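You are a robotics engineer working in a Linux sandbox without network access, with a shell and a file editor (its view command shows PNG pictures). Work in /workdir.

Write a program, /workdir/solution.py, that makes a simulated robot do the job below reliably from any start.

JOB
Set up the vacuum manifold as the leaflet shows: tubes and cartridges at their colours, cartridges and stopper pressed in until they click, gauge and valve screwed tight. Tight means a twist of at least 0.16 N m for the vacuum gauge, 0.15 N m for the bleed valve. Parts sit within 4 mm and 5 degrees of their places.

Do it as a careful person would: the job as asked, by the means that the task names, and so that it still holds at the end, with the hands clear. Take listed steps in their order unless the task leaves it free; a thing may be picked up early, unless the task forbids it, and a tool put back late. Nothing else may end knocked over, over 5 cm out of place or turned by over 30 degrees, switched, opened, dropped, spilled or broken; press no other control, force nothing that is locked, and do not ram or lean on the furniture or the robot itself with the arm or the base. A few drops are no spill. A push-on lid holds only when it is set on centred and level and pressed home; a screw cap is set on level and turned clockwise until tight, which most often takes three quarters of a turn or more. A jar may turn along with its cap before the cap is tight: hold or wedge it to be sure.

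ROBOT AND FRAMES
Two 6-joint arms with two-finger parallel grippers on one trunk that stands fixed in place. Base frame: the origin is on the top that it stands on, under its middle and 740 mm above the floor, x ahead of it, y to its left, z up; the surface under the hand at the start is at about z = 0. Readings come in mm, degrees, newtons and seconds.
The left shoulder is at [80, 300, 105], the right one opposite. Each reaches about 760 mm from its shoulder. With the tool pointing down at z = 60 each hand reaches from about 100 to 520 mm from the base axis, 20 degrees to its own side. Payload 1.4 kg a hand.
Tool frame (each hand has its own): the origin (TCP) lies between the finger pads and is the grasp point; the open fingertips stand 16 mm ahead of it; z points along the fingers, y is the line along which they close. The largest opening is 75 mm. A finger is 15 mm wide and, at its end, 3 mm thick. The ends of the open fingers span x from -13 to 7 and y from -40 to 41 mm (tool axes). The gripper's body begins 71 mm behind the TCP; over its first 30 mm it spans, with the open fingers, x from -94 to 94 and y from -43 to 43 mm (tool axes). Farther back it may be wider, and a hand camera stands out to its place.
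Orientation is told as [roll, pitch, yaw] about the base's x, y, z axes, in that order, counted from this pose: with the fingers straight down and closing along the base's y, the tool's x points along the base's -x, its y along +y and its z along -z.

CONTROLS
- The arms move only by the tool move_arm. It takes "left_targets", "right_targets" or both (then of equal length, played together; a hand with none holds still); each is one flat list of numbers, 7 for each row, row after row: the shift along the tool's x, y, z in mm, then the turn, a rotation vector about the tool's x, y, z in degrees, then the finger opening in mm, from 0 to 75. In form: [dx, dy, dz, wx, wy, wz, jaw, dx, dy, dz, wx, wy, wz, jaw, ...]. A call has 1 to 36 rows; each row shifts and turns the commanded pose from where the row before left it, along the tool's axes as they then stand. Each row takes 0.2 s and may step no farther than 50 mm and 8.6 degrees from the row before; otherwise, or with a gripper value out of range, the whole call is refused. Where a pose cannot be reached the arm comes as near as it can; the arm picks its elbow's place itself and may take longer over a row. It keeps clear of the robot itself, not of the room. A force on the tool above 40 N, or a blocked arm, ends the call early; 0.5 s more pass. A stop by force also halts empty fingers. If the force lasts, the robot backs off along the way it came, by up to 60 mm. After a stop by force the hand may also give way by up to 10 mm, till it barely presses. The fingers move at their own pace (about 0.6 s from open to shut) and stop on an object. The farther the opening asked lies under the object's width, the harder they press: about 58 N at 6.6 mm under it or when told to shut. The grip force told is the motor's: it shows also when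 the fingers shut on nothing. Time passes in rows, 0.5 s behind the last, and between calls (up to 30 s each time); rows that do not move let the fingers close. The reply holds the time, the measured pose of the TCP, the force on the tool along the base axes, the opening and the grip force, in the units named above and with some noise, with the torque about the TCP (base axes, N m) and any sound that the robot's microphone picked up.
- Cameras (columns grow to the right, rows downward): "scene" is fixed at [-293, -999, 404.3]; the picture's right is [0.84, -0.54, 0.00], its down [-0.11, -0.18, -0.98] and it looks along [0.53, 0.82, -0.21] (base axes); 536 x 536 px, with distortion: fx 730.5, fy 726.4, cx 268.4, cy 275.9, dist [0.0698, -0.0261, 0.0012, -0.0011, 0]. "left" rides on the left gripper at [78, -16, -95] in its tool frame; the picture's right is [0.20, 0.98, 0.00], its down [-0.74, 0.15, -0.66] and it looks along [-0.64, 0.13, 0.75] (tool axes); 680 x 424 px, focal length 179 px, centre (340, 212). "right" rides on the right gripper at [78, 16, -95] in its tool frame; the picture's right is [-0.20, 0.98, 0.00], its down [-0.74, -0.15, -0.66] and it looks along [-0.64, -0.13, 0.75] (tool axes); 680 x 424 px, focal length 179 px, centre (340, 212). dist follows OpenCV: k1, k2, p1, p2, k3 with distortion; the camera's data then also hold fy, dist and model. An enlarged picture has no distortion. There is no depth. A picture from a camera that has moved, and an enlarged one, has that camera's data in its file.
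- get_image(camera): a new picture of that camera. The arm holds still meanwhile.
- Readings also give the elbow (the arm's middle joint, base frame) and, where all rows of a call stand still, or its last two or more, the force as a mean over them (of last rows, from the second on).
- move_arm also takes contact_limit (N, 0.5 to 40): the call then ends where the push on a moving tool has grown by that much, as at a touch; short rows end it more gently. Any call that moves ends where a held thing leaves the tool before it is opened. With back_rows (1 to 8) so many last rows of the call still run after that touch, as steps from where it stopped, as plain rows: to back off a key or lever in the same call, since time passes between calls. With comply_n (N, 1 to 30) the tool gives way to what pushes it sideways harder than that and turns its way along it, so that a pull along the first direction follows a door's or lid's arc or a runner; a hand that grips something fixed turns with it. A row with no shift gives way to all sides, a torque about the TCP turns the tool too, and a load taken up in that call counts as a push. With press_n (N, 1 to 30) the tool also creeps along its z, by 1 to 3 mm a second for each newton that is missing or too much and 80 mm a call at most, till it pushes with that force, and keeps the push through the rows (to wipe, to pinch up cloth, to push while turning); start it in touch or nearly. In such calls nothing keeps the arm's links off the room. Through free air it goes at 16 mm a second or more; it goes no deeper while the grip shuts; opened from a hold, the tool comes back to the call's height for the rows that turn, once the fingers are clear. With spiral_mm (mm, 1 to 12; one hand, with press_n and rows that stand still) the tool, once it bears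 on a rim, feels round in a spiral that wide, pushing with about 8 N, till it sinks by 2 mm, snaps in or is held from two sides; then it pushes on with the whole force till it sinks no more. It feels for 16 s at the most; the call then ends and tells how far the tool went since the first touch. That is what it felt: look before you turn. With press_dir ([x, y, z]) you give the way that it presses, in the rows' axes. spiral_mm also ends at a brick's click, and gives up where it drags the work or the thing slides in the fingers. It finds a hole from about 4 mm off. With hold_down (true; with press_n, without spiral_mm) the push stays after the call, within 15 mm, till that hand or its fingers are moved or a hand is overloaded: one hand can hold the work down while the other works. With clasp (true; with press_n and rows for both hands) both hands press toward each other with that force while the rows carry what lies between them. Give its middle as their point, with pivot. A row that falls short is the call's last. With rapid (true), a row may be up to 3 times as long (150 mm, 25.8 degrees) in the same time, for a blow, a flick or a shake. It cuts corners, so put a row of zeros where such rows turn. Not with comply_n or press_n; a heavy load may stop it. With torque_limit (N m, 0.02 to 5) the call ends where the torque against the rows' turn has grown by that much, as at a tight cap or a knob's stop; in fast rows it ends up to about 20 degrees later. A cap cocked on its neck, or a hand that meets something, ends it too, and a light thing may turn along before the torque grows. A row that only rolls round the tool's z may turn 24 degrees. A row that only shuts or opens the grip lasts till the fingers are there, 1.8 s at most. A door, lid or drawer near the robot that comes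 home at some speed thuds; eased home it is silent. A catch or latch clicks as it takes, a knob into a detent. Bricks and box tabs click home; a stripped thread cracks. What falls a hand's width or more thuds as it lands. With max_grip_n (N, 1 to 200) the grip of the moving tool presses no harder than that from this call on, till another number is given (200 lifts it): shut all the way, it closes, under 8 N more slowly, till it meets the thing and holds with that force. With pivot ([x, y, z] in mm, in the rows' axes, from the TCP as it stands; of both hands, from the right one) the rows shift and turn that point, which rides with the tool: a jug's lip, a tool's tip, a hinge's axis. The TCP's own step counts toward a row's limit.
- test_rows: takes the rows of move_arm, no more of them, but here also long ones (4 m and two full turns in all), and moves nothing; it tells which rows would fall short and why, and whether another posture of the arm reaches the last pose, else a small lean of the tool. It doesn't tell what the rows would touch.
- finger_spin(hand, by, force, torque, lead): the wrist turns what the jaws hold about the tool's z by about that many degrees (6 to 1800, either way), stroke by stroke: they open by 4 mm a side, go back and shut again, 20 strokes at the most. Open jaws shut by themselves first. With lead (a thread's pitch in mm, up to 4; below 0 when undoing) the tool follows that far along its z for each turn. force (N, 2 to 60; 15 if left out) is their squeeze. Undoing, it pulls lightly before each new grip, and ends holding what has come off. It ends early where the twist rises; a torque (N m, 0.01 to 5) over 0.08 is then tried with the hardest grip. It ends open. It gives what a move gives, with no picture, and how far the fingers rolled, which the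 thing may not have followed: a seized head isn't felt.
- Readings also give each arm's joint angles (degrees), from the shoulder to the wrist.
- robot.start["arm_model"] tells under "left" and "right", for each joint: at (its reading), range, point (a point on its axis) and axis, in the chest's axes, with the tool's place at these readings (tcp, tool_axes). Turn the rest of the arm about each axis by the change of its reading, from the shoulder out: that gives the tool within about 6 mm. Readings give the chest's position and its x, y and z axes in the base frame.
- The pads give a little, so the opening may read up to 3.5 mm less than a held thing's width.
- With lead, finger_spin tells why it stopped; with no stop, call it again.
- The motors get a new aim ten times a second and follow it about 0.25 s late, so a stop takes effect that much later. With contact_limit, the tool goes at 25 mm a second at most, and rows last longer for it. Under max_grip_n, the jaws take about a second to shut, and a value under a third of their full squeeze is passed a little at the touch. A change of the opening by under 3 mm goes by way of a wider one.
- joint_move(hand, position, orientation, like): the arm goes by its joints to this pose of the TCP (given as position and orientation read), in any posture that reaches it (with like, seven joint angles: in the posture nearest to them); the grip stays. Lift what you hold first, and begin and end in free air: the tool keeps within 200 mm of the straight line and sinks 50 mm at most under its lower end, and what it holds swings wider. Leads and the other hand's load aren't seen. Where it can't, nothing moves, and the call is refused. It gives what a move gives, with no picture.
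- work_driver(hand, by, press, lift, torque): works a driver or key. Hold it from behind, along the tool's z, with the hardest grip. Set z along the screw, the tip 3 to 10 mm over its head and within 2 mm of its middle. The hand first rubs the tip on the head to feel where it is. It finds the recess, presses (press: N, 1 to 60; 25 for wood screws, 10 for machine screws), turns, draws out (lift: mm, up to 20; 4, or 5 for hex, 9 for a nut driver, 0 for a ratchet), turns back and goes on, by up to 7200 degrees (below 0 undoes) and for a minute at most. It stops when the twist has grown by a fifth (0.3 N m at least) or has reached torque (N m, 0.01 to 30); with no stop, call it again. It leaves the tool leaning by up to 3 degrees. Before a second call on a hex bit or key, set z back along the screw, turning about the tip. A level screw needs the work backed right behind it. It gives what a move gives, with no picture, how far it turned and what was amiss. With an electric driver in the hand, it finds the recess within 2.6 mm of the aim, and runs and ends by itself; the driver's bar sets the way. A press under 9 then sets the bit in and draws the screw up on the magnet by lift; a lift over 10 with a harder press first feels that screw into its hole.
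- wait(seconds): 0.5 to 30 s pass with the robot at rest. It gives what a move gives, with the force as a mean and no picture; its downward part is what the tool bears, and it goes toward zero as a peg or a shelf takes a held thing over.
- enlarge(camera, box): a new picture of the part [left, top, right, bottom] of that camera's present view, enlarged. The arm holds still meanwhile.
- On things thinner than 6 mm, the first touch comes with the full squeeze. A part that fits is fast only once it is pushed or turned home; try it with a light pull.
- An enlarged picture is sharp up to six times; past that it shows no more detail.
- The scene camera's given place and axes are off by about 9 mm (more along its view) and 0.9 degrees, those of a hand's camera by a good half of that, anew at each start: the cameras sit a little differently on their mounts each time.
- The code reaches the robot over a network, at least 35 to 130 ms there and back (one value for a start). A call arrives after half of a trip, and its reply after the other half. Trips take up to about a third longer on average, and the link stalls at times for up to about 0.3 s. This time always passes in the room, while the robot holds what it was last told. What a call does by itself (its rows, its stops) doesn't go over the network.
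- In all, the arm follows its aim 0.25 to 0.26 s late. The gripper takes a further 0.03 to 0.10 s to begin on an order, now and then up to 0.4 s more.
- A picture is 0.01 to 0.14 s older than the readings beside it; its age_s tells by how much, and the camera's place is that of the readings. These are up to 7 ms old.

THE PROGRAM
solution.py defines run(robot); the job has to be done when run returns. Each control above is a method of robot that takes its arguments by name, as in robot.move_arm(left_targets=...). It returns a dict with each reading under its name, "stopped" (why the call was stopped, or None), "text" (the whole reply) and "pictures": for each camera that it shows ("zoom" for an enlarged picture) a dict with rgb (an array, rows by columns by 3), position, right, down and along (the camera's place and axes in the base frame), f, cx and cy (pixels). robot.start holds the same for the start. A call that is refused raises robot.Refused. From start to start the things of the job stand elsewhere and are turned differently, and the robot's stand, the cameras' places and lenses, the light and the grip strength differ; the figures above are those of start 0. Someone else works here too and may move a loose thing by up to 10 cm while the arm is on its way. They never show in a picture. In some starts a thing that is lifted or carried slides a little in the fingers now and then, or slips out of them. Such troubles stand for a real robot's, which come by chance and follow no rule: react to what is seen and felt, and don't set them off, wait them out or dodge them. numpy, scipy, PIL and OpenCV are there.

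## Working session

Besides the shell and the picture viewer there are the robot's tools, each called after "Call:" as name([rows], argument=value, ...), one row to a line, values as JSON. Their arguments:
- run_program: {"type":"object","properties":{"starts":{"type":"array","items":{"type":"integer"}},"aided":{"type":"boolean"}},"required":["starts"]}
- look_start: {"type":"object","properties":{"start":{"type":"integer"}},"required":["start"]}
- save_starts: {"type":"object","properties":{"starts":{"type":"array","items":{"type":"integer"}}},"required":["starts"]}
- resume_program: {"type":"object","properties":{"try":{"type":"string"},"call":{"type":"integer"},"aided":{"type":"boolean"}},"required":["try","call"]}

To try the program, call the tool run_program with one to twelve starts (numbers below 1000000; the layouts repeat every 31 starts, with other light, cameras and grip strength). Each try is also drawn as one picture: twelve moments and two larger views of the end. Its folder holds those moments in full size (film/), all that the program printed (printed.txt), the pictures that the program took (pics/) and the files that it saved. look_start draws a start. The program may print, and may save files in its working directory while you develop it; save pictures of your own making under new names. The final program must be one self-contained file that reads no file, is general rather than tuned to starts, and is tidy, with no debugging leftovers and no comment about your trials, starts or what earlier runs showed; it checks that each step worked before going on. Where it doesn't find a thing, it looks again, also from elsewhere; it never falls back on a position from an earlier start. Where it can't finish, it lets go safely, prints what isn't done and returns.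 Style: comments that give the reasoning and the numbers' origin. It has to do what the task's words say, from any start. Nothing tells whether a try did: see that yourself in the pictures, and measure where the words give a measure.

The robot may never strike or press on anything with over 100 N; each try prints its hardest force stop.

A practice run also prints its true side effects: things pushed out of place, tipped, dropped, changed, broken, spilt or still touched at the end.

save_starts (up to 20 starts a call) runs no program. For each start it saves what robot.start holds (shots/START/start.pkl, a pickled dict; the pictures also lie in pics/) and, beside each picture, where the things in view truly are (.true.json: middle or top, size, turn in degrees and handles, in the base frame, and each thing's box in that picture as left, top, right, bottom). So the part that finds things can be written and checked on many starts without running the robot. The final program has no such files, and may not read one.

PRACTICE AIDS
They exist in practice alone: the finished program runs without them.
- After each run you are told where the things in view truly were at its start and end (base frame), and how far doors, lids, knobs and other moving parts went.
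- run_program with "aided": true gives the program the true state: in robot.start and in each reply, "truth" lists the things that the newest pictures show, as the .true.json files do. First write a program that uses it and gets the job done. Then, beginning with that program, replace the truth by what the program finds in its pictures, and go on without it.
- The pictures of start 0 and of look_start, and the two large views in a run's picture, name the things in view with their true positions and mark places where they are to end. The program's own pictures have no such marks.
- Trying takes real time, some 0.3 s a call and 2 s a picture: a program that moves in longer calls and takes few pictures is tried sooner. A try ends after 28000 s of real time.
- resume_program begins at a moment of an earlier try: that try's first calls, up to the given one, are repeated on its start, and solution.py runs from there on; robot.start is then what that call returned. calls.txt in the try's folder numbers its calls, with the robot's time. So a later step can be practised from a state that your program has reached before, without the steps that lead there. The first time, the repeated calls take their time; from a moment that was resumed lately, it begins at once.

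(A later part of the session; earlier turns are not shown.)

Call:
run_program(starts=[20,21,22,23,24,25,26,27,28,29])

```text
start 20: the program ran to its end; ended at 1647 s after 1124 calls; force stops 0; side effects: none; picture: runs/042_start20/film.png
truly, at the start (base frame, mm): collection rack middle [202.0, 416.0, 53.0], turned 67.0 degrees; manifold lid middle [423.0, 517.0, 22.0], turned 127.0 degrees; red collection tube middle [440.0, -157.0, 54.0], turned -93.0 degrees; yellow collection tube middle [436.0, -245.0, 54.0], turned -93.0 degrees; stopcock middle [343.0, -355.0, 6.0], turned -94.0 degrees; green collection tube middle [445.0, -69.0, 54.0], turned -93.0 degrees; stopcock middle [257.0, -332.0, 6.0], turned 128.0 degrees; blue collection tube middle [438.0, -201.0, 54.0], turned -93.0 degrees; stopcock middle [562.0, -125.0, 6.0], turned -139.0 degrees; purple collection tube middle [443.0, -113.0, 54.0], turned -93.0 degrees; stopcock middle [314.0, -278.0, 6.0], turned -7.0 degrees; red cartridge middle [390.0, -198.0, 42.0], turned 87.0 degrees; yellow cartridge middle [397.0, -67.0, 42.0], turned 87.0 degrees; green cartridge middle [204.0, -360.0, 9.0], turned -99.0 degrees; blue cartridge middle [327.0, -117.0, 9.0], turned 4.0 degrees; purple cartridge middle [392.0, -155.0, 42.0], turned 87.0 degrees
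truly, at the end (base frame, mm): collection rack middle [328.0, 109.0, 61.0], turned -90.0 degrees; manifold lid middle [328.0, 109.0, 138.0], turned -90.0 degrees; red collection tube middle [310.0, 194.0, 61.0], turned -79.0 degrees; stopcock middle [309.0, 93.0, 140.0], turned -91.0 degrees; stopcock middle [309.0, 160.0, 140.0], turned -90.0 degrees; stopcock middle [309.0, 194.0, 140.0], turned -90.0 degrees; stopcock middle [309.0, 58.0, 140.0], turned -88.0 degrees; purple collection tube middle [309.0, 58.0, 61.0], turned -30.0 degrees; stopcock middle [309.0, 127.0, 140.0], turned -89.0 degrees; red cartridge middle [309.0, 195.0, 194.0], turned 92.0 degrees; yellow cartridge middle [309.0, 161.0, 194.0], turned 61.0 degrees; green cartridge middle [307.0, 126.0, 194.0], turned 79.0 degrees; blue cartridge middle [307.0, 93.0, 195.0], turned -104.0 degrees; purple cartridge middle [309.0, 59.0, 194.0], turned 61.0 degrees; port stopper middle [309.0, 24.0, 136.0], turned 135.0 degrees; vacuum gauge middle [352.0, 185.0, 150.0], turned 31.0 degrees
the gauge is tight at 0.62 N m
the valve is tight at 0.42 N m
the stopper has clicked
trying anew: the stopper does not show where it was left
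the red cartridge has clicked
the purple cartridge has clicked
the yellow cartridge has clicked
the green cartridge has clicked
the blue cartridge has clicked
the manifold is set up

start 21: the program ran to its end; ended at 2581 s after 1730 calls; force stops 0; side effects: none; picture: runs/042_start21/film.png
truly, at the start (base frame, mm): collection rack middle [315.0, 335.0, 53.0], turned 19.0 degrees; manifold lid middle [360.0, 501.0, 22.0], turned -168.0 degrees; red collection tube middle [430.0, -205.0, 54.0], turned -87.0 degrees; stopcock middle [84.0, -148.0, 6.0], turned -155.0 degrees; yellow collection tube middle [434.0, -293.0, 54.0], turned -87.0 degrees; stopcock middle [471.0, 76.0, 6.0], turned 58.0 degrees; green collection tube middle [426.0, -118.0, 54.0], turned -87.0 degrees; stopcock middle [509.0, -154.0, 6.0], turned 79.0 degrees; blue collection tube middle [432.0, -249.0, 54.0], turned -87.0 degrees; stopcock middle [333.0, -227.0, 10.0], turned -179.0 degrees; purple collection tube middle [428.0, -162.0, 54.0], turned -87.0 degrees; stopcock middle [196.0, -167.0, 6.0], turned 12.0 degrees; red cartridge middle [384.0, -252.0, 42.0], turned 93.0 degrees; yellow cartridge middle [378.0, -120.0, 42.0], turned 93.0 degrees; green cartridge middle [354.0, -281.0, 9.0], turned -179.0 degrees; blue cartridge middle [380.0, -164.0, 42.0], turned 93.0 degrees
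truly, at the end (base frame, mm): collection rack middle [327.0, 108.0, 61.0], turned -89.0 degrees; manifold lid middle [328.0, 111.0, 138.0], turned -90.0 degrees; stopcock middle [309.0, 162.0, 140.0], turned -89.0 degrees; yellow collection tube middle [307.0, 159.0, 61.0], turned -11.0 degrees; stopcock middle [309.0, 196.0, 140.0], turned -88.0 degrees; stopcock middle [309.0, 128.0, 140.0], turned -90.0 degrees; blue collection tube middle [308.0, 91.0, 61.0], turned 51.0 degrees; stopcock middle [309.0, 60.0, 140.0], turned -91.0 degrees; purple collection tube middle [309.0, 57.0, 61.0], turned -19.0 degrees; stopcock middle [309.0, 94.0, 140.0], turned -89.0 degrees; red cartridge middle [308.0, 196.0, 194.0], turned 101.0 degrees; yellow cartridge middle [309.0, 162.0, 194.0], turned 52.0 degrees; green cartridge middle [309.0, 127.0, 194.0], turned 33.0 degrees; blue cartridge middle [309.0, 93.0, 194.0], turned 102.0 degrees; purple cartridge middle [309.0, 59.0, 194.0], turned 120.0 degrees; port stopper middle [309.0, 26.0, 136.0], turned 102.0 degrees
the gauge is tight at 0.33 N m
the valve is tight at 0.39 N m
trying anew: the stopcock does not show where it was left
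trying anew: the stopcock was missed by the fingers
the stopper has clicked
trying anew: the stopcock does not show where it was left
trying anew: the stopcock does not show where it was left
the red cartridge has clicked
the yellow cartridge has clicked
the blue cartridge has clicked
the purple cartridge has clicked
trying anew: the green cartridge was missed by the fingers
trying anew: the green cartridge was missed by the fingers
trying anew: the green cartridge does not show where it was left
the green cartridge has clicked
the manifold is set up

start 22: the program ran to its end; ended at 2931 s after 1917 calls; force stops 0; side effects: none; picture: runs/042_start22/film.png
truly, at the start (base frame, mm): collection rack middle [251.0, 570.0, 53.0], turned 104.0 degrees; manifold lid middle [483.0, 577.0, 22.0], turned -52.0 degrees; red collection tube middle [446.0, -70.0, 54.0], turned -90.0 degrees; stopcock middle [491.0, 170.0, 6.0], turned -163.0 degrees; yellow collection tube middle [446.0, -158.0, 54.0], turned -90.0 degrees; stopcock middle [207.0, 163.0, 6.0], turned 143.0 degrees; green collection tube middle [446.0, 18.0, 54.0], turned -90.0 degrees; stopcock middle [287.0, -246.0, 6.0], turned -99.0 degrees; blue collection tube middle [446.0, -114.0, 54.0], turned -90.0 degrees; stopcock middle [245.0, 177.0, 11.0], turned -3.0 degrees; purple collection tube middle [446.0, -26.0, 54.0], turned -90.0 degrees; stopcock middle [653.0, -78.0, 6.0], turned -143.0 degrees; red cartridge middle [283.0, -97.0, 9.0], turned 17.0 degrees; yellow cartridge middle [462.0, 93.0, 9.0], turned 89.0 degrees; green cartridge middle [397.0, -235.0, 9.0], turned 99.0 degrees; blue cartridge middle [398.0, -26.0, 42.0], turned 90.0 degrees
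truly, at the end (base frame, mm): collection rack middle [328.0, 208.0, 61.0], turned -90.0 degrees; manifold lid middle [327.0, 210.0, 138.0], turned -90.0 degrees; stopcock middle [307.0, 159.0, 140.0], turned -90.0 degrees; stopcock middle [309.0, 261.0, 140.0], turned -90.0 degrees; green collection tube middle [309.0, 225.0, 61.0], turned -10.0 degrees; stopcock middle [309.0, 296.0, 140.0], turned -90.0 degrees; stopcock middle [326.0, 511.0, 11.0], turned 23.0 degrees; purple collection tube middle [309.0, 158.0, 61.0], turned -20.0 degrees; stopcock middle [308.0, 227.0, 140.0], turned -90.0 degrees; red cartridge middle [283.0, -97.0, 9.0], turned 17.0 degrees; yellow cartridge middle [462.0, 93.0, 9.0], turned 89.0 degrees; green cartridge middle [397.0, -235.0, 9.0], turned 99.0 degrees; blue cartridge middle [398.0, -26.0, 42.0], turned 90.0 degrees; purple cartridge middle [398.0, -70.0, 42.0], turned 90.0 degrees; port stopper middle [307.0, 126.0, 136.0], turned 111.0 degrees; vacuum gauge middle [352.0, 286.0, 150.0], turned 40.0 degrees
rs
trying anew: the stopcock was missed by the fingers
trying anew: the stopcock was missed by the fingers
trying anew: the stopcock was missed by the fingers
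trying anew: the stopcock was missed by the fingers
trying anew: the stopcock was missed by the fingers
trying anew: the stopcock was missed by the fingers
trying anew: the stopcock was missed by the fingers
trying anew: the stopcock was missed by the fingers
trying anew: the stopcock was missed by the fingers
trying anew: the stopcock was missed by the fingers
trying anew: the stopcock does not show at its place
trying anew: the stopcock was missed by the fingers
trying anew: the stopcock was missed by the fingers
trying anew: the stopcock was missed by the fingers
trying anew: the stopcock was missed by the fingers
trying anew: the stopcock was missed by the fingers
trying anew: the stopcock was missed by the fingers
trying anew: the stopcock was missed by the fingers
trying anew: the stopcock was missed by the fingers
trying anew: the stopcock was missed by the fingers
trying anew: the stopcock was missed by the fingers
trying anew: the stopcock was missed by the fingers
trying anew: the stopcock was missed by the fingers
trying anew: the stopcock does not show at its place
trying anew: the stopcock was missed by the fingers
trying anew: the stopcock was missed by the fingers
trying anew: the stopcock was missed by the fingers
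trying anew: the stopcock was missed by the fingers
trying anew: the stopcock was missed by the fingers
trying anew: the stopcock was missed by the fingers
trying anew: the stopcock does not show at its place
trying anew: the stopcock was missed by the fingers
trying anew: the stopcock was missed by the fingers
trying anew: the stopcock was missed by the fingers
trying anew: the stopcock was missed by the fingers
trying anew: the stopcock was missed by the fingers
trying anew: the stopcock was missed by the fingers
trying anew: the stopcock does not show at its place
trying anew: the stopcock was missed by the fingers
trying anew: the stopcock was missed by the fingers
trying anew: the stopcock was missed by the fingers
trying anew: the stopcock was missed by the fingers
trying anew: the stopcock was missed by the fingers
trying anew: the stopcock was missed by the fingers
trying anew: the stopcock was missed by the fingers
stopped: the stopcock does not get into its place
not done: blue cartridge, purple cartridge, yellow cartridge, red cartridge, green cartridge, stopcock

start 23: the program ran to its end; ended at 2415 s after 1514 calls; force stops 0; side effects: none; picture: runs/042_start23/film.png
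truly, at the start (base frame, mm): collection rack middle [202.0, 372.0, 53.0], turned 117.0 degrees; manifold lid middle [389.0, 407.0, 22.0], turned -89.0 degrees; red collection tube middle [446.0, -170.0, 54.0], turned -90.0 degrees; stopcock middle [176.0, -313.0, 6.0], turned -17.0 degrees; yellow collection tube middle [446.0, -258.0, 54.0], turned -90.0 degrees; stopcock middle [452.0, -4.0, 6.0], turned 66.0 degrees; green collection tube middle [446.0, -82.0, 54.0], turned -90.0 degrees; blue collection tube middle [446.0, -214.0, 54.0], turned -90.0 degrees; stopcock middle [448.0, 129.0, 6.0], turned 58.0 degrees; purple collection tube middle [446.0, -126.0, 54.0], turned -90.0 degrees; red cartridge middle [364.0, -219.0, 9.0], turned -166.0 degrees; yellow cartridge middle [368.0, -46.0, 9.0], turned -66.0 degrees; green cartridge middle [508.0, -295.0, 9.0], turned -57.0 degrees; blue cartridge middle [340.0, -124.0, 9.0], turned 166.0 degrees; purple cartridge middle [398.0, -170.0, 42.0], turned 90.0 degrees; port stopper middle [188.0, -229.0, 8.0], turned -126.0 degrees
truly, at the end (base frame, mm): collection rack middle [325.0, 107.0, 61.0], turned -90.0 degrees; manifold lid middle [328.0, 109.0, 138.0], turned -90.0 degrees; stopcock middle [309.0, 194.0, 140.0], turned -90.0 degrees; yellow collection tube middle [306.0, 158.0, 61.0], turned -41.0 degrees; stopcock middle [309.0, 58.0, 140.0], turned -90.0 degrees; green collection tube middle [306.0, 125.0, 61.0], turned -40.0 degrees; stopcock middle [309.0, 160.0, 140.0], turned -90.0 degrees; blue collection tube middle [306.0, 91.0, 61.0], turned 0.0 degrees; stopcock middle [309.0, 93.0, 140.0], turned -90.0 degrees; purple collection tube middle [306.0, 57.0, 61.0], turned -19.0 degrees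; stopcock middle [309.0, 127.0, 140.0], turned -90.0 degrees; red cartridge middle [308.0, 194.0, 194.0], turned 96.0 degrees; yellow cartridge middle [308.0, 161.0, 194.0], turned 140.0 degrees; green cartridge middle [308.0, 127.0, 194.0], turned -113.0 degrees; blue cartridge middle [308.0, 92.0, 194.0], turned 89.0 degrees; purple cartridge middle [309.0, 58.0, 194.0], turned 140.0 degrees
the valve is tight at 0.33 N m
the gauge is tight at 0.53 N m
trying anew: the stopcock was missed by the fingers
trying anew: the stopcock does not show where it was left
trying anew: the stopcock does not show at its place
trying anew: the left arm was stopped: out of reach
the stopper has clicked
trying anew: the stopper does not show where it was left
trying anew: the right arm has no clear way
trying anew: the right arm has no clear way
trying anew: the right arm has no clear way
trying anew: the right arm has no clear way
the purple cartridge has clicked
the red cartridge has clicked
the yellow cartridge has clicked
trying anew: the yellow cartridge does not show where it was left
the blue cartridge has clicked
the green cartridge has clicked
trying anew: the stopper does not show at its place
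trying anew: the green cartridge does not show at its place
trying anew: the stopcock does not show at its place
trying anew: the stopcock does not show at its place
the manifold is set up

start 24: the program ran to its end; ended at 2417 s after 1476 calls; force stops 0; side effects: none; picture: runs/042_start24/film.png
truly, at the start (base frame, mm): collection rack middle [214.0, 399.0, 53.0], turned -103.0 degrees; manifold lid middle [424.0, 362.0, 22.0], turned 90.0 degrees; red collection tube middle [446.0, -270.0, 54.0], turned -90.0 degrees; stopcock middle [458.0, -118.0, 6.0], turned -110.0 degrees; yellow collection tube middle [446.0, -358.0, 54.0], turned -90.0 degrees; stopcock middle [504.0, -307.0, 6.0], turned 24.0 degrees; green collection tube middle [446.0, -182.0, 54.0], turned -90.0 degrees; stopcock middle [397.0, -452.0, 6.0], turned 143.0 degrees; blue collection tube middle [446.0, -314.0, 54.0], turned -90.0 degrees; stopcock middle [442.0, 17.0, 6.0], turned -62.0 degrees; purple collection tube middle [446.0, -226.0, 54.0], turned -90.0 degrees; stopcock middle [215.0, 21.0, 6.0], turned -55.0 degrees; red cartridge middle [398.0, -314.0, 42.0], turned 90.0 degrees; yellow cartridge middle [410.0, -104.0, 9.0], turned 39.0 degrees; green cartridge middle [272.0, -437.0, 9.0], turned -60.0 degrees; blue cartridge middle [398.0, -226.0, 42.0], turned 90.0 degrees
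truly, at the end (base frame, mm): collection rack middle [328.0, 9.0, 61.0], turned -89.0 degrees; manifold lid middle [328.0, 11.0, 138.0], turned -90.0 degrees; red collection tube middle [308.0, 94.0, 61.0], turned 21.0 degrees; stopcock middle [309.0, 96.0, 140.0], turned -93.0 degrees; stopcock middle [309.0, 28.0, 140.0], turned -89.0 degrees; stopcock middle [309.0, 62.0, 140.0], turned -90.0 degrees; stopcock middle [309.0, -40.0, 140.0], turned -90.0 degrees; stopcock middle [309.0, -6.0, 140.0], turned -91.0 degrees; red cartridge middle [309.0, 96.0, 194.0], turned 101.0 degrees; yellow cartridge middle [307.0, 61.0, 195.0], turned 156.0 degrees; green cartridge middle [309.0, 28.0, 194.0], turned 91.0 degrees; blue cartridge middle [309.0, -6.0, 194.0], turned 61.0 degrees; purple cartridge middle [308.0, -41.0, 194.0], turned 90.0 degrees; port stopper middle [309.0, -74.0, 136.0], turned -132.0 degrees; vacuum gauge middle [352.0, 87.0, 150.0], turned 35.0 degrees; bleed valve middle [352.0, -65.0, 153.0], turned 122.0 degrees
the valve is tight at 0.46 N m
trying anew: no grip takes the gauge
trying anew: no grip takes the gauge
trying anew: the gauge cannot be taken where it seems to be
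trying anew: the gauge slipped out of the fingers
the gauge is tight at 0.32 N m
trying anew: the stopcock was missed by the fingers
trying anew: the stopcock does not show where it was left
trying anew: the right arm was stopped: out of reach
the stopper has clicked
the red cartridge has clicked
the blue cartridge has clicked
the purple cartridge has clicked
the yellow cartridge has clicked
the green cartridge has clicked
the manifold is set up

start 25: the program ran to its end; ended at 1828 s after 1262 calls; force stops 0; side effects: none; picture: runs/042_start25/film.png
truly, at the start (base frame, mm): collection rack middle [123.0, 773.0, 53.0], turned -74.0 degrees; manifold lid middle [383.0, 718.0, 22.0], turned -75.0 degrees; red collection tube middle [396.0, 180.0, 54.0], turned -90.0 degrees; stopcock middle [353.0, 352.0, 6.0], turned -42.0 degrees; yellow collection tube middle [396.0, 92.0, 54.0], turned -90.0 degrees; stopcock middle [395.0, 490.0, 6.0], turned 142.0 degrees; green collection tube middle [396.0, 268.0, 54.0], turned -90.0 degrees; blue collection tube middle [396.0, 136.0, 54.0], turned -90.0 degrees; stopcock middle [385.0, 20.0, 6.0], turned -120.0 degrees; purple collection tube middle [396.0, 224.0, 54.0], turned -90.0 degrees; stopcock middle [442.0, 335.0, 6.0], turned 25.0 degrees; red cartridge middle [348.0, 136.0, 42.0], turned 90.0 degrees; yellow cartridge middle [311.0, 309.0, 9.0], turned 104.0 degrees; green cartridge middle [308.0, 76.0, 9.0], turned -155.0 degrees; blue cartridge middle [348.0, 224.0, 42.0], turned 90.0 degrees; purple cartridge middle [348.0, 180.0, 42.0], turned 90.0 degrees
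truly, at the end (base frame, mm): collection rack middle [279.0, 460.0, 61.0], turned -90.0 degrees; manifold lid middle [278.0, 459.0, 138.0], turned -90.0 degrees; stopcock middle [258.0, 443.0, 140.0], turned -89.0 degrees; yellow collection tube middle [260.0, 512.0, 61.0], turned 99.0 degrees; stopcock middle [259.0, 477.0, 140.0], turned -88.0 degrees; green collection tube middle [261.0, 477.0, 61.0], turned -110.0 degrees; stopcock middle [259.0, 511.0, 140.0], turned -92.0 degrees; blue collection tube middle [260.0, 444.0, 61.0], turned -61.0 degrees; stopcock middle [259.0, 545.0, 140.0], turned -92.0 degrees; purple collection tube middle [260.0, 409.0, 61.0], turned -90.0 degrees; stopcock middle [258.0, 409.0, 140.0], turned -89.0 degrees; red cartridge middle [259.0, 545.0, 194.0], turned -162.0 degrees; yellow cartridge middle [258.0, 510.0, 194.0], turned 113.0 degrees; green cartridge middle [258.0, 477.0, 194.0], turned 102.0 degrees; blue cartridge middle [258.0, 443.0, 194.0], turned 140.0 degrees; purple cartridge middle [258.0, 409.0, 194.0], turned 130.0 degrees
trying anew: the right arm has no clear way
the valve is tight at 0.43 N m
the gauge is tight at 0.33 N m
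trying anew: something holds the left hand back
the stopper has clicked
the red cartridge has clicked
the purple cartridge has clicked
the blue cartridge has clicked
the green cartridge has clicked
the yellow cartridge has clicked
trying anew: the yellow cartridge does not show where it was left
trying anew: the stopcock does not show at its place
trying anew: the stopcock does not show at its place
trying anew: the stopcock does not show at its place
the manifold is set up

start 26: the program ran to its end; ended at 2155 s after 1344 calls; force stops 1, the hardest at 40 N; side effects: none; picture: runs/042_start26/film.png
truly, at the start (base frame, mm): collection rack middle [241.0, 470.0, 53.0], turned -92.0 degrees; manifold lid middle [424.0, 492.0, 22.0], turned 82.0 degrees; red collection tube middle [462.0, -73.0, 54.0], turned -90.0 degrees; stopcock middle [206.0, 271.0, 6.0], turned -111.0 degrees; yellow collection tube middle [463.0, -161.0, 54.0], turned -90.0 degrees; stopcock middle [338.0, -10.0, 6.0], turned -144.0 degrees; green collection tube middle [462.0, 15.0, 54.0], turned -90.0 degrees; stopcock middle [336.0, -153.0, 6.0], turned 132.0 degrees; blue collection tube middle [463.0, -117.0, 54.0], turned -90.0 degrees; stopcock middle [204.0, -223.0, 6.0], turned 79.0 degrees; purple collection tube middle [462.0, -29.0, 54.0], turned -90.0 degrees; stopcock middle [130.0, 88.0, 6.0], turned -95.0 degrees; red cartridge middle [415.0, -117.0, 42.0], turned 90.0 degrees; yellow cartridge middle [465.0, 89.0, 9.0], turned -60.0 degrees; green cartridge middle [337.0, -241.0, 9.0], turned -169.0 degrees; blue cartridge middle [414.0, -29.0, 42.0], turned 90.0 degrees
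truly, at the end (base frame, mm): collection rack middle [328.0, 208.0, 61.0], turned -90.0 degrees; manifold lid middle [327.0, 210.0, 138.0], turned -90.0 degrees; stopcock middle [206.0, 271.0, 6.0], turned -111.0 degrees; stopcock middle [338.0, -10.0, 6.0], turned -144.0 degrees; stopcock middle [336.0, -153.0, 6.0], turned 132.0 degrees; stopcock middle [204.0, -223.0, 6.0], turned 79.0 degrees; stopcock middle [130.0, 88.0, 6.0], turned -95.0 degrees; red cartridge middle [415.0, -117.0, 42.0], turned 90.0 degrees; yellow cartridge middle [465.0, 89.0, 9.0], turned -60.0 degrees; green cartridge middle [337.0, -241.0, 9.0], turned -169.0 degrees; blue cartridge middle [414.0, -29.0, 42.0], turned 90.0 degrees; purple cartridge middle [414.0, -73.0, 42.0], turned 90.0 degrees; port stopper middle [97.0, -147.0, 8.0], turned -165.0 degrees; vacuum gauge middle [197.0, -43.0, 52.0], turned 14.0 degrees; bleed valve middle [351.0, 134.0, 153.0], turned 60.0 degrees; rotor knob middle [232.0, -555.0, 12.0], turned 90.0 degrees
trying anew: the rack does not show at its place
trying anew: the lid slipped out of the fingers
the valve is tight at 0.30 N m
trying anew: the gauge slipped out of the fingers
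stopped: a part was not found
not done: red cartridge, blue cartridge, purple cartridge, yellow cartridge, stopcock, stopcock, stopper, stopcock, stopcock, stopcock, green cartridge, gauge (not found)

start 27: the program ran to its end; ended at 1585 s after 1083 calls; force stops 0; side effects: none; picture: runs/042_start27/film.png
truly, at the start (base frame, mm): collection rack middle [179.0, 488.0, 53.0], turned -145.0 degrees; manifold lid middle [531.0, 531.0, 22.0], turned -16.0 degrees; red collection tube middle [446.0, -70.0, 54.0], turned -90.0 degrees; stopcock middle [468.0, 201.0, 6.0], turned -123.0 degrees; yellow collection tube middle [446.0, -158.0, 54.0], turned -90.0 degrees; stopcock middle [220.0, 188.0, 6.0], turned -177.0 degrees; green collection tube middle [446.0, 18.0, 54.0], turned -90.0 degrees; stopcock middle [508.0, -49.0, 6.0], turned -148.0 degrees; blue collection tube middle [446.0, -114.0, 54.0], turned -90.0 degrees; stopcock middle [452.0, 139.0, 6.0], turned -89.0 degrees; purple collection tube middle [446.0, -26.0, 54.0], turned -90.0 degrees; stopcock middle [383.0, -252.0, 6.0], turned 14.0 degrees; red cartridge middle [324.0, -90.0, 9.0], turned 3.0 degrees; yellow cartridge middle [388.0, 75.0, 9.0], turned -93.0 degrees; green cartridge middle [398.0, -158.0, 42.0], turned 90.0 degrees; blue cartridge middle [398.0, -26.0, 42.0], turned 90.0 degrees
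truly, at the end (base frame, mm): collection rack middle [327.0, 207.0, 61.0], turned -90.0 degrees; manifold lid middle [328.0, 210.0, 138.0], turned -90.0 degrees; red collection tube middle [309.0, 292.0, 61.0], turned -40.0 degrees; stopcock middle [309.0, 295.0, 140.0], turned -89.0 degrees; yellow collection tube middle [308.0, 258.0, 61.0], turned -12.0 degrees; stopcock middle [309.0, 159.0, 140.0], turned -91.0 degrees; green collection tube middle [308.0, 224.0, 61.0], turned -11.0 degrees; stopcock middle [309.0, 227.0, 140.0], turned -88.0 degrees; stopcock middle [309.0, 192.0, 140.0], turned -88.0 degrees; purple collection tube middle [308.0, 156.0, 61.0], turned -12.0 degrees; stopcock middle [309.0, 261.0, 140.0], turned -88.0 degrees; red cartridge middle [308.0, 295.0, 194.0], turned 71.0 degrees; yellow cartridge middle [308.0, 261.0, 194.0], turned 61.0 degrees; green cartridge middle [309.0, 227.0, 194.0], turned 100.0 degrees; blue cartridge middle [308.0, 192.0, 194.0], turned 81.0 degrees; purple cartridge middle [309.0, 159.0, 194.0], turned 41.0 degrees
trying anew: the left arm has no clear way
the gauge is tight at 0.66 N m
the valve is tight at 0.33 N m
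trying anew: the stopcock does not show where it was left
the stopper has clicked
trying anew: the stopcock does not show at its place
the green cartridge has clicked
the blue cartridge has clicked
the purple cartridge has clicked
the yellow cartridge has clicked
the red cartridge has clicked
trying anew: the stopper does not show at its place
trying anew: the stopcock does not show at its place
the manifold is set up

start 28: the program ran to its end; ended at 1556 s after 1108 calls; force stops 0; side effects: none; picture: runs/042_start28/film.png
truly, at the start (base frame, mm): collection rack middle [79.0, 667.0, 53.0], turned 113.0 degrees; manifold lid middle [385.0, 818.0, 22.0], turned 99.0 degrees; red collection tube middle [396.0, 180.0, 54.0], turned -90.0 degrees; stopcock middle [392.0, 434.0, 6.0], turned -109.0 degrees; yellow collection tube middle [396.0, 92.0, 54.0], turned -90.0 degrees; stopcock middle [303.0, 119.0, 6.0], turned 53.0 degrees; green collection tube middle [396.0, 268.0, 54.0], turned -90.0 degrees; stopcock middle [121.0, 144.0, 6.0], turned -176.0 degrees; blue collection tube middle [396.0, 136.0, 54.0], turned -90.0 degrees; stopcock middle [512.0, 127.0, 6.0], turned 138.0 degrees; purple collection tube middle [396.0, 224.0, 54.0], turned -90.0 degrees; stopcock middle [122.0, 59.0, 6.0], turned -141.0 degrees; red cartridge middle [348.0, 136.0, 42.0], turned 90.0 degrees; yellow cartridge middle [348.0, 268.0, 42.0], turned 90.0 degrees; green cartridge middle [362.0, 0.0, 9.0], turned -10.0 degrees; blue cartridge middle [307.0, 218.0, 9.0], turned -153.0 degrees
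truly, at the end (base frame, mm): collection rack middle [278.0, 461.0, 61.0], turned -90.0 degrees; manifold lid middle [278.0, 460.0, 138.0], turned -90.0 degrees; red collection tube middle [259.0, 547.0, 61.0], turned 10.0 degrees; stopcock middle [259.0, 409.0, 140.0], turned -89.0 degrees; yellow collection tube middle [260.0, 511.0, 61.0], turned -60.0 degrees; stopcock middle [259.0, 443.0, 140.0], turned -91.0 degrees; green collection tube middle [260.0, 479.0, 61.0], turned -150.0 degrees; stopcock middle [259.0, 477.0, 140.0], turned -89.0 degrees; blue collection tube middle [259.0, 444.0, 61.0], turned -40.0 degrees; stopcock middle [259.0, 545.0, 140.0], turned -91.0 degrees; purple collection tube middle [259.0, 410.0, 61.0], turned -140.0 degrees; stopcock middle [259.0, 511.0, 140.0], turned -89.0 degrees; red cartridge middle [259.0, 545.0, 194.0], turned 140.0 degrees; yellow cartridge middle [259.0, 511.0, 194.0], turned 100.0 degrees; green cartridge middle [258.0, 477.0, 194.0], turned 79.0 degrees; blue cartridge middle [258.0, 442.0, 194.0], turned 78.0 degrees
the gauge is tight at 0.52 N m
the valve is tight at 0.32 N m
the stopper has clicked
the yellow cartridge has clicked
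the purple cartridge has clicked
the red cartridge has clicked
the green cartridge has clicked
the blue cartridge has clicked
the manifold is set up

start 29: the program ran to its end; ended at 2081 s after 1397 calls; force stops 0; side effects: none; picture: runs/042_start29/film.png
truly, at the start (base frame, mm): collection rack middle [208.0, 448.0, 53.0], turned 70.0 degrees; manifold lid middle [404.0, 524.0, 22.0], turned -92.0 degrees; red collection tube middle [489.0, -61.0, 54.0], turned -86.0 degrees; stopcock middle [350.0, -256.0, 6.0], turned -74.0 degrees; yellow collection tube middle [494.0, -149.0, 54.0], turned -86.0 degrees; stopcock middle [185.0, 115.0, 6.0], turned 52.0 degrees; green collection tube middle [483.0, 26.0, 54.0], turned -86.0 degrees; stopcock middle [156.0, 223.0, 6.0], turned 69.0 degrees; blue collection tube middle [492.0, -105.0, 54.0], turned -86.0 degrees; stopcock middle [75.0, -143.0, 6.0], turned -41.0 degrees; purple collection tube middle [486.0, -17.0, 54.0], turned -86.0 degrees; stopcock middle [248.0, -251.0, 6.0], turned 135.0 degrees; red cartridge middle [444.0, -108.0, 42.0], turned 94.0 degrees; yellow cartridge middle [434.0, 177.0, 9.0], turned -56.0 degrees; green cartridge middle [368.0, -157.0, 9.0], turned 14.0 degrees; blue cartridge middle [438.0, -20.0, 42.0], turned 94.0 degrees
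truly, at the end (base frame, mm): collection rack middle [328.0, 210.0, 61.0], turned -90.0 degrees; manifold lid middle [328.0, 211.0, 138.0], turned -90.0 degrees; stopcock middle [309.0, 262.0, 140.0], turned -91.0 degrees; stopcock middle [309.0, 194.0, 140.0], turned -88.0 degrees; stopcock middle [309.0, 160.0, 140.0], turned -91.0 degrees; stopcock middle [309.0, 296.0, 140.0], turned -91.0 degrees; purple collection tube middle [309.0, 159.0, 61.0], turned -49.0 degrees; stopcock middle [309.0, 228.0, 140.0], turned -90.0 degrees; red cartridge middle [309.0, 296.0, 194.0], turned 111.0 degrees; yellow cartridge middle [308.0, 262.0, 194.0], turned 117.0 degrees; green cartridge middle [309.0, 227.0, 194.0], turned 97.0 degrees; blue cartridge middle [308.0, 195.0, 194.0], turned 50.0 degrees; purple cartridge middle [309.0, 159.0, 194.0], turned -149.0 degrees; port stopper middle [309.0, 126.0, 136.0], turned 71.0 degrees; vacuum gauge middle [352.0, 287.0, 150.0], turned 50.0 degrees; bleed valve middle [352.0, 135.0, 153.0], turned 40.0 degrees
trying anew: something holds the left hand back
trying anew: something holds the left hand back
trying anew: the rack does not show where it was left
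the gauge is tight at 0.30 N m
the valve is tight at 0.30 N m
trying anew: the stopcock does not show at its place
trying anew: the left arm has no clear way
the stopper has clicked
trying anew: the stopcock does not show at its place
the red cartridge has clicked
the blue cartridge has clicked
trying anew: something holds the right hand back
trying anew: the yellow cartridge does not show where it was left
the purple cartridge has clicked
the yellow cartridge has clicked
trying anew: the left arm was stopped: out of reach
trying anew: the right arm was stopped: out of reach
the green cartridge has clicked
trying anew: the yellow cartridge does not show at its place
trying anew: the stopcock does not show at its place
trying anew: the stopcock does not show at its place
the manifold is set up
```

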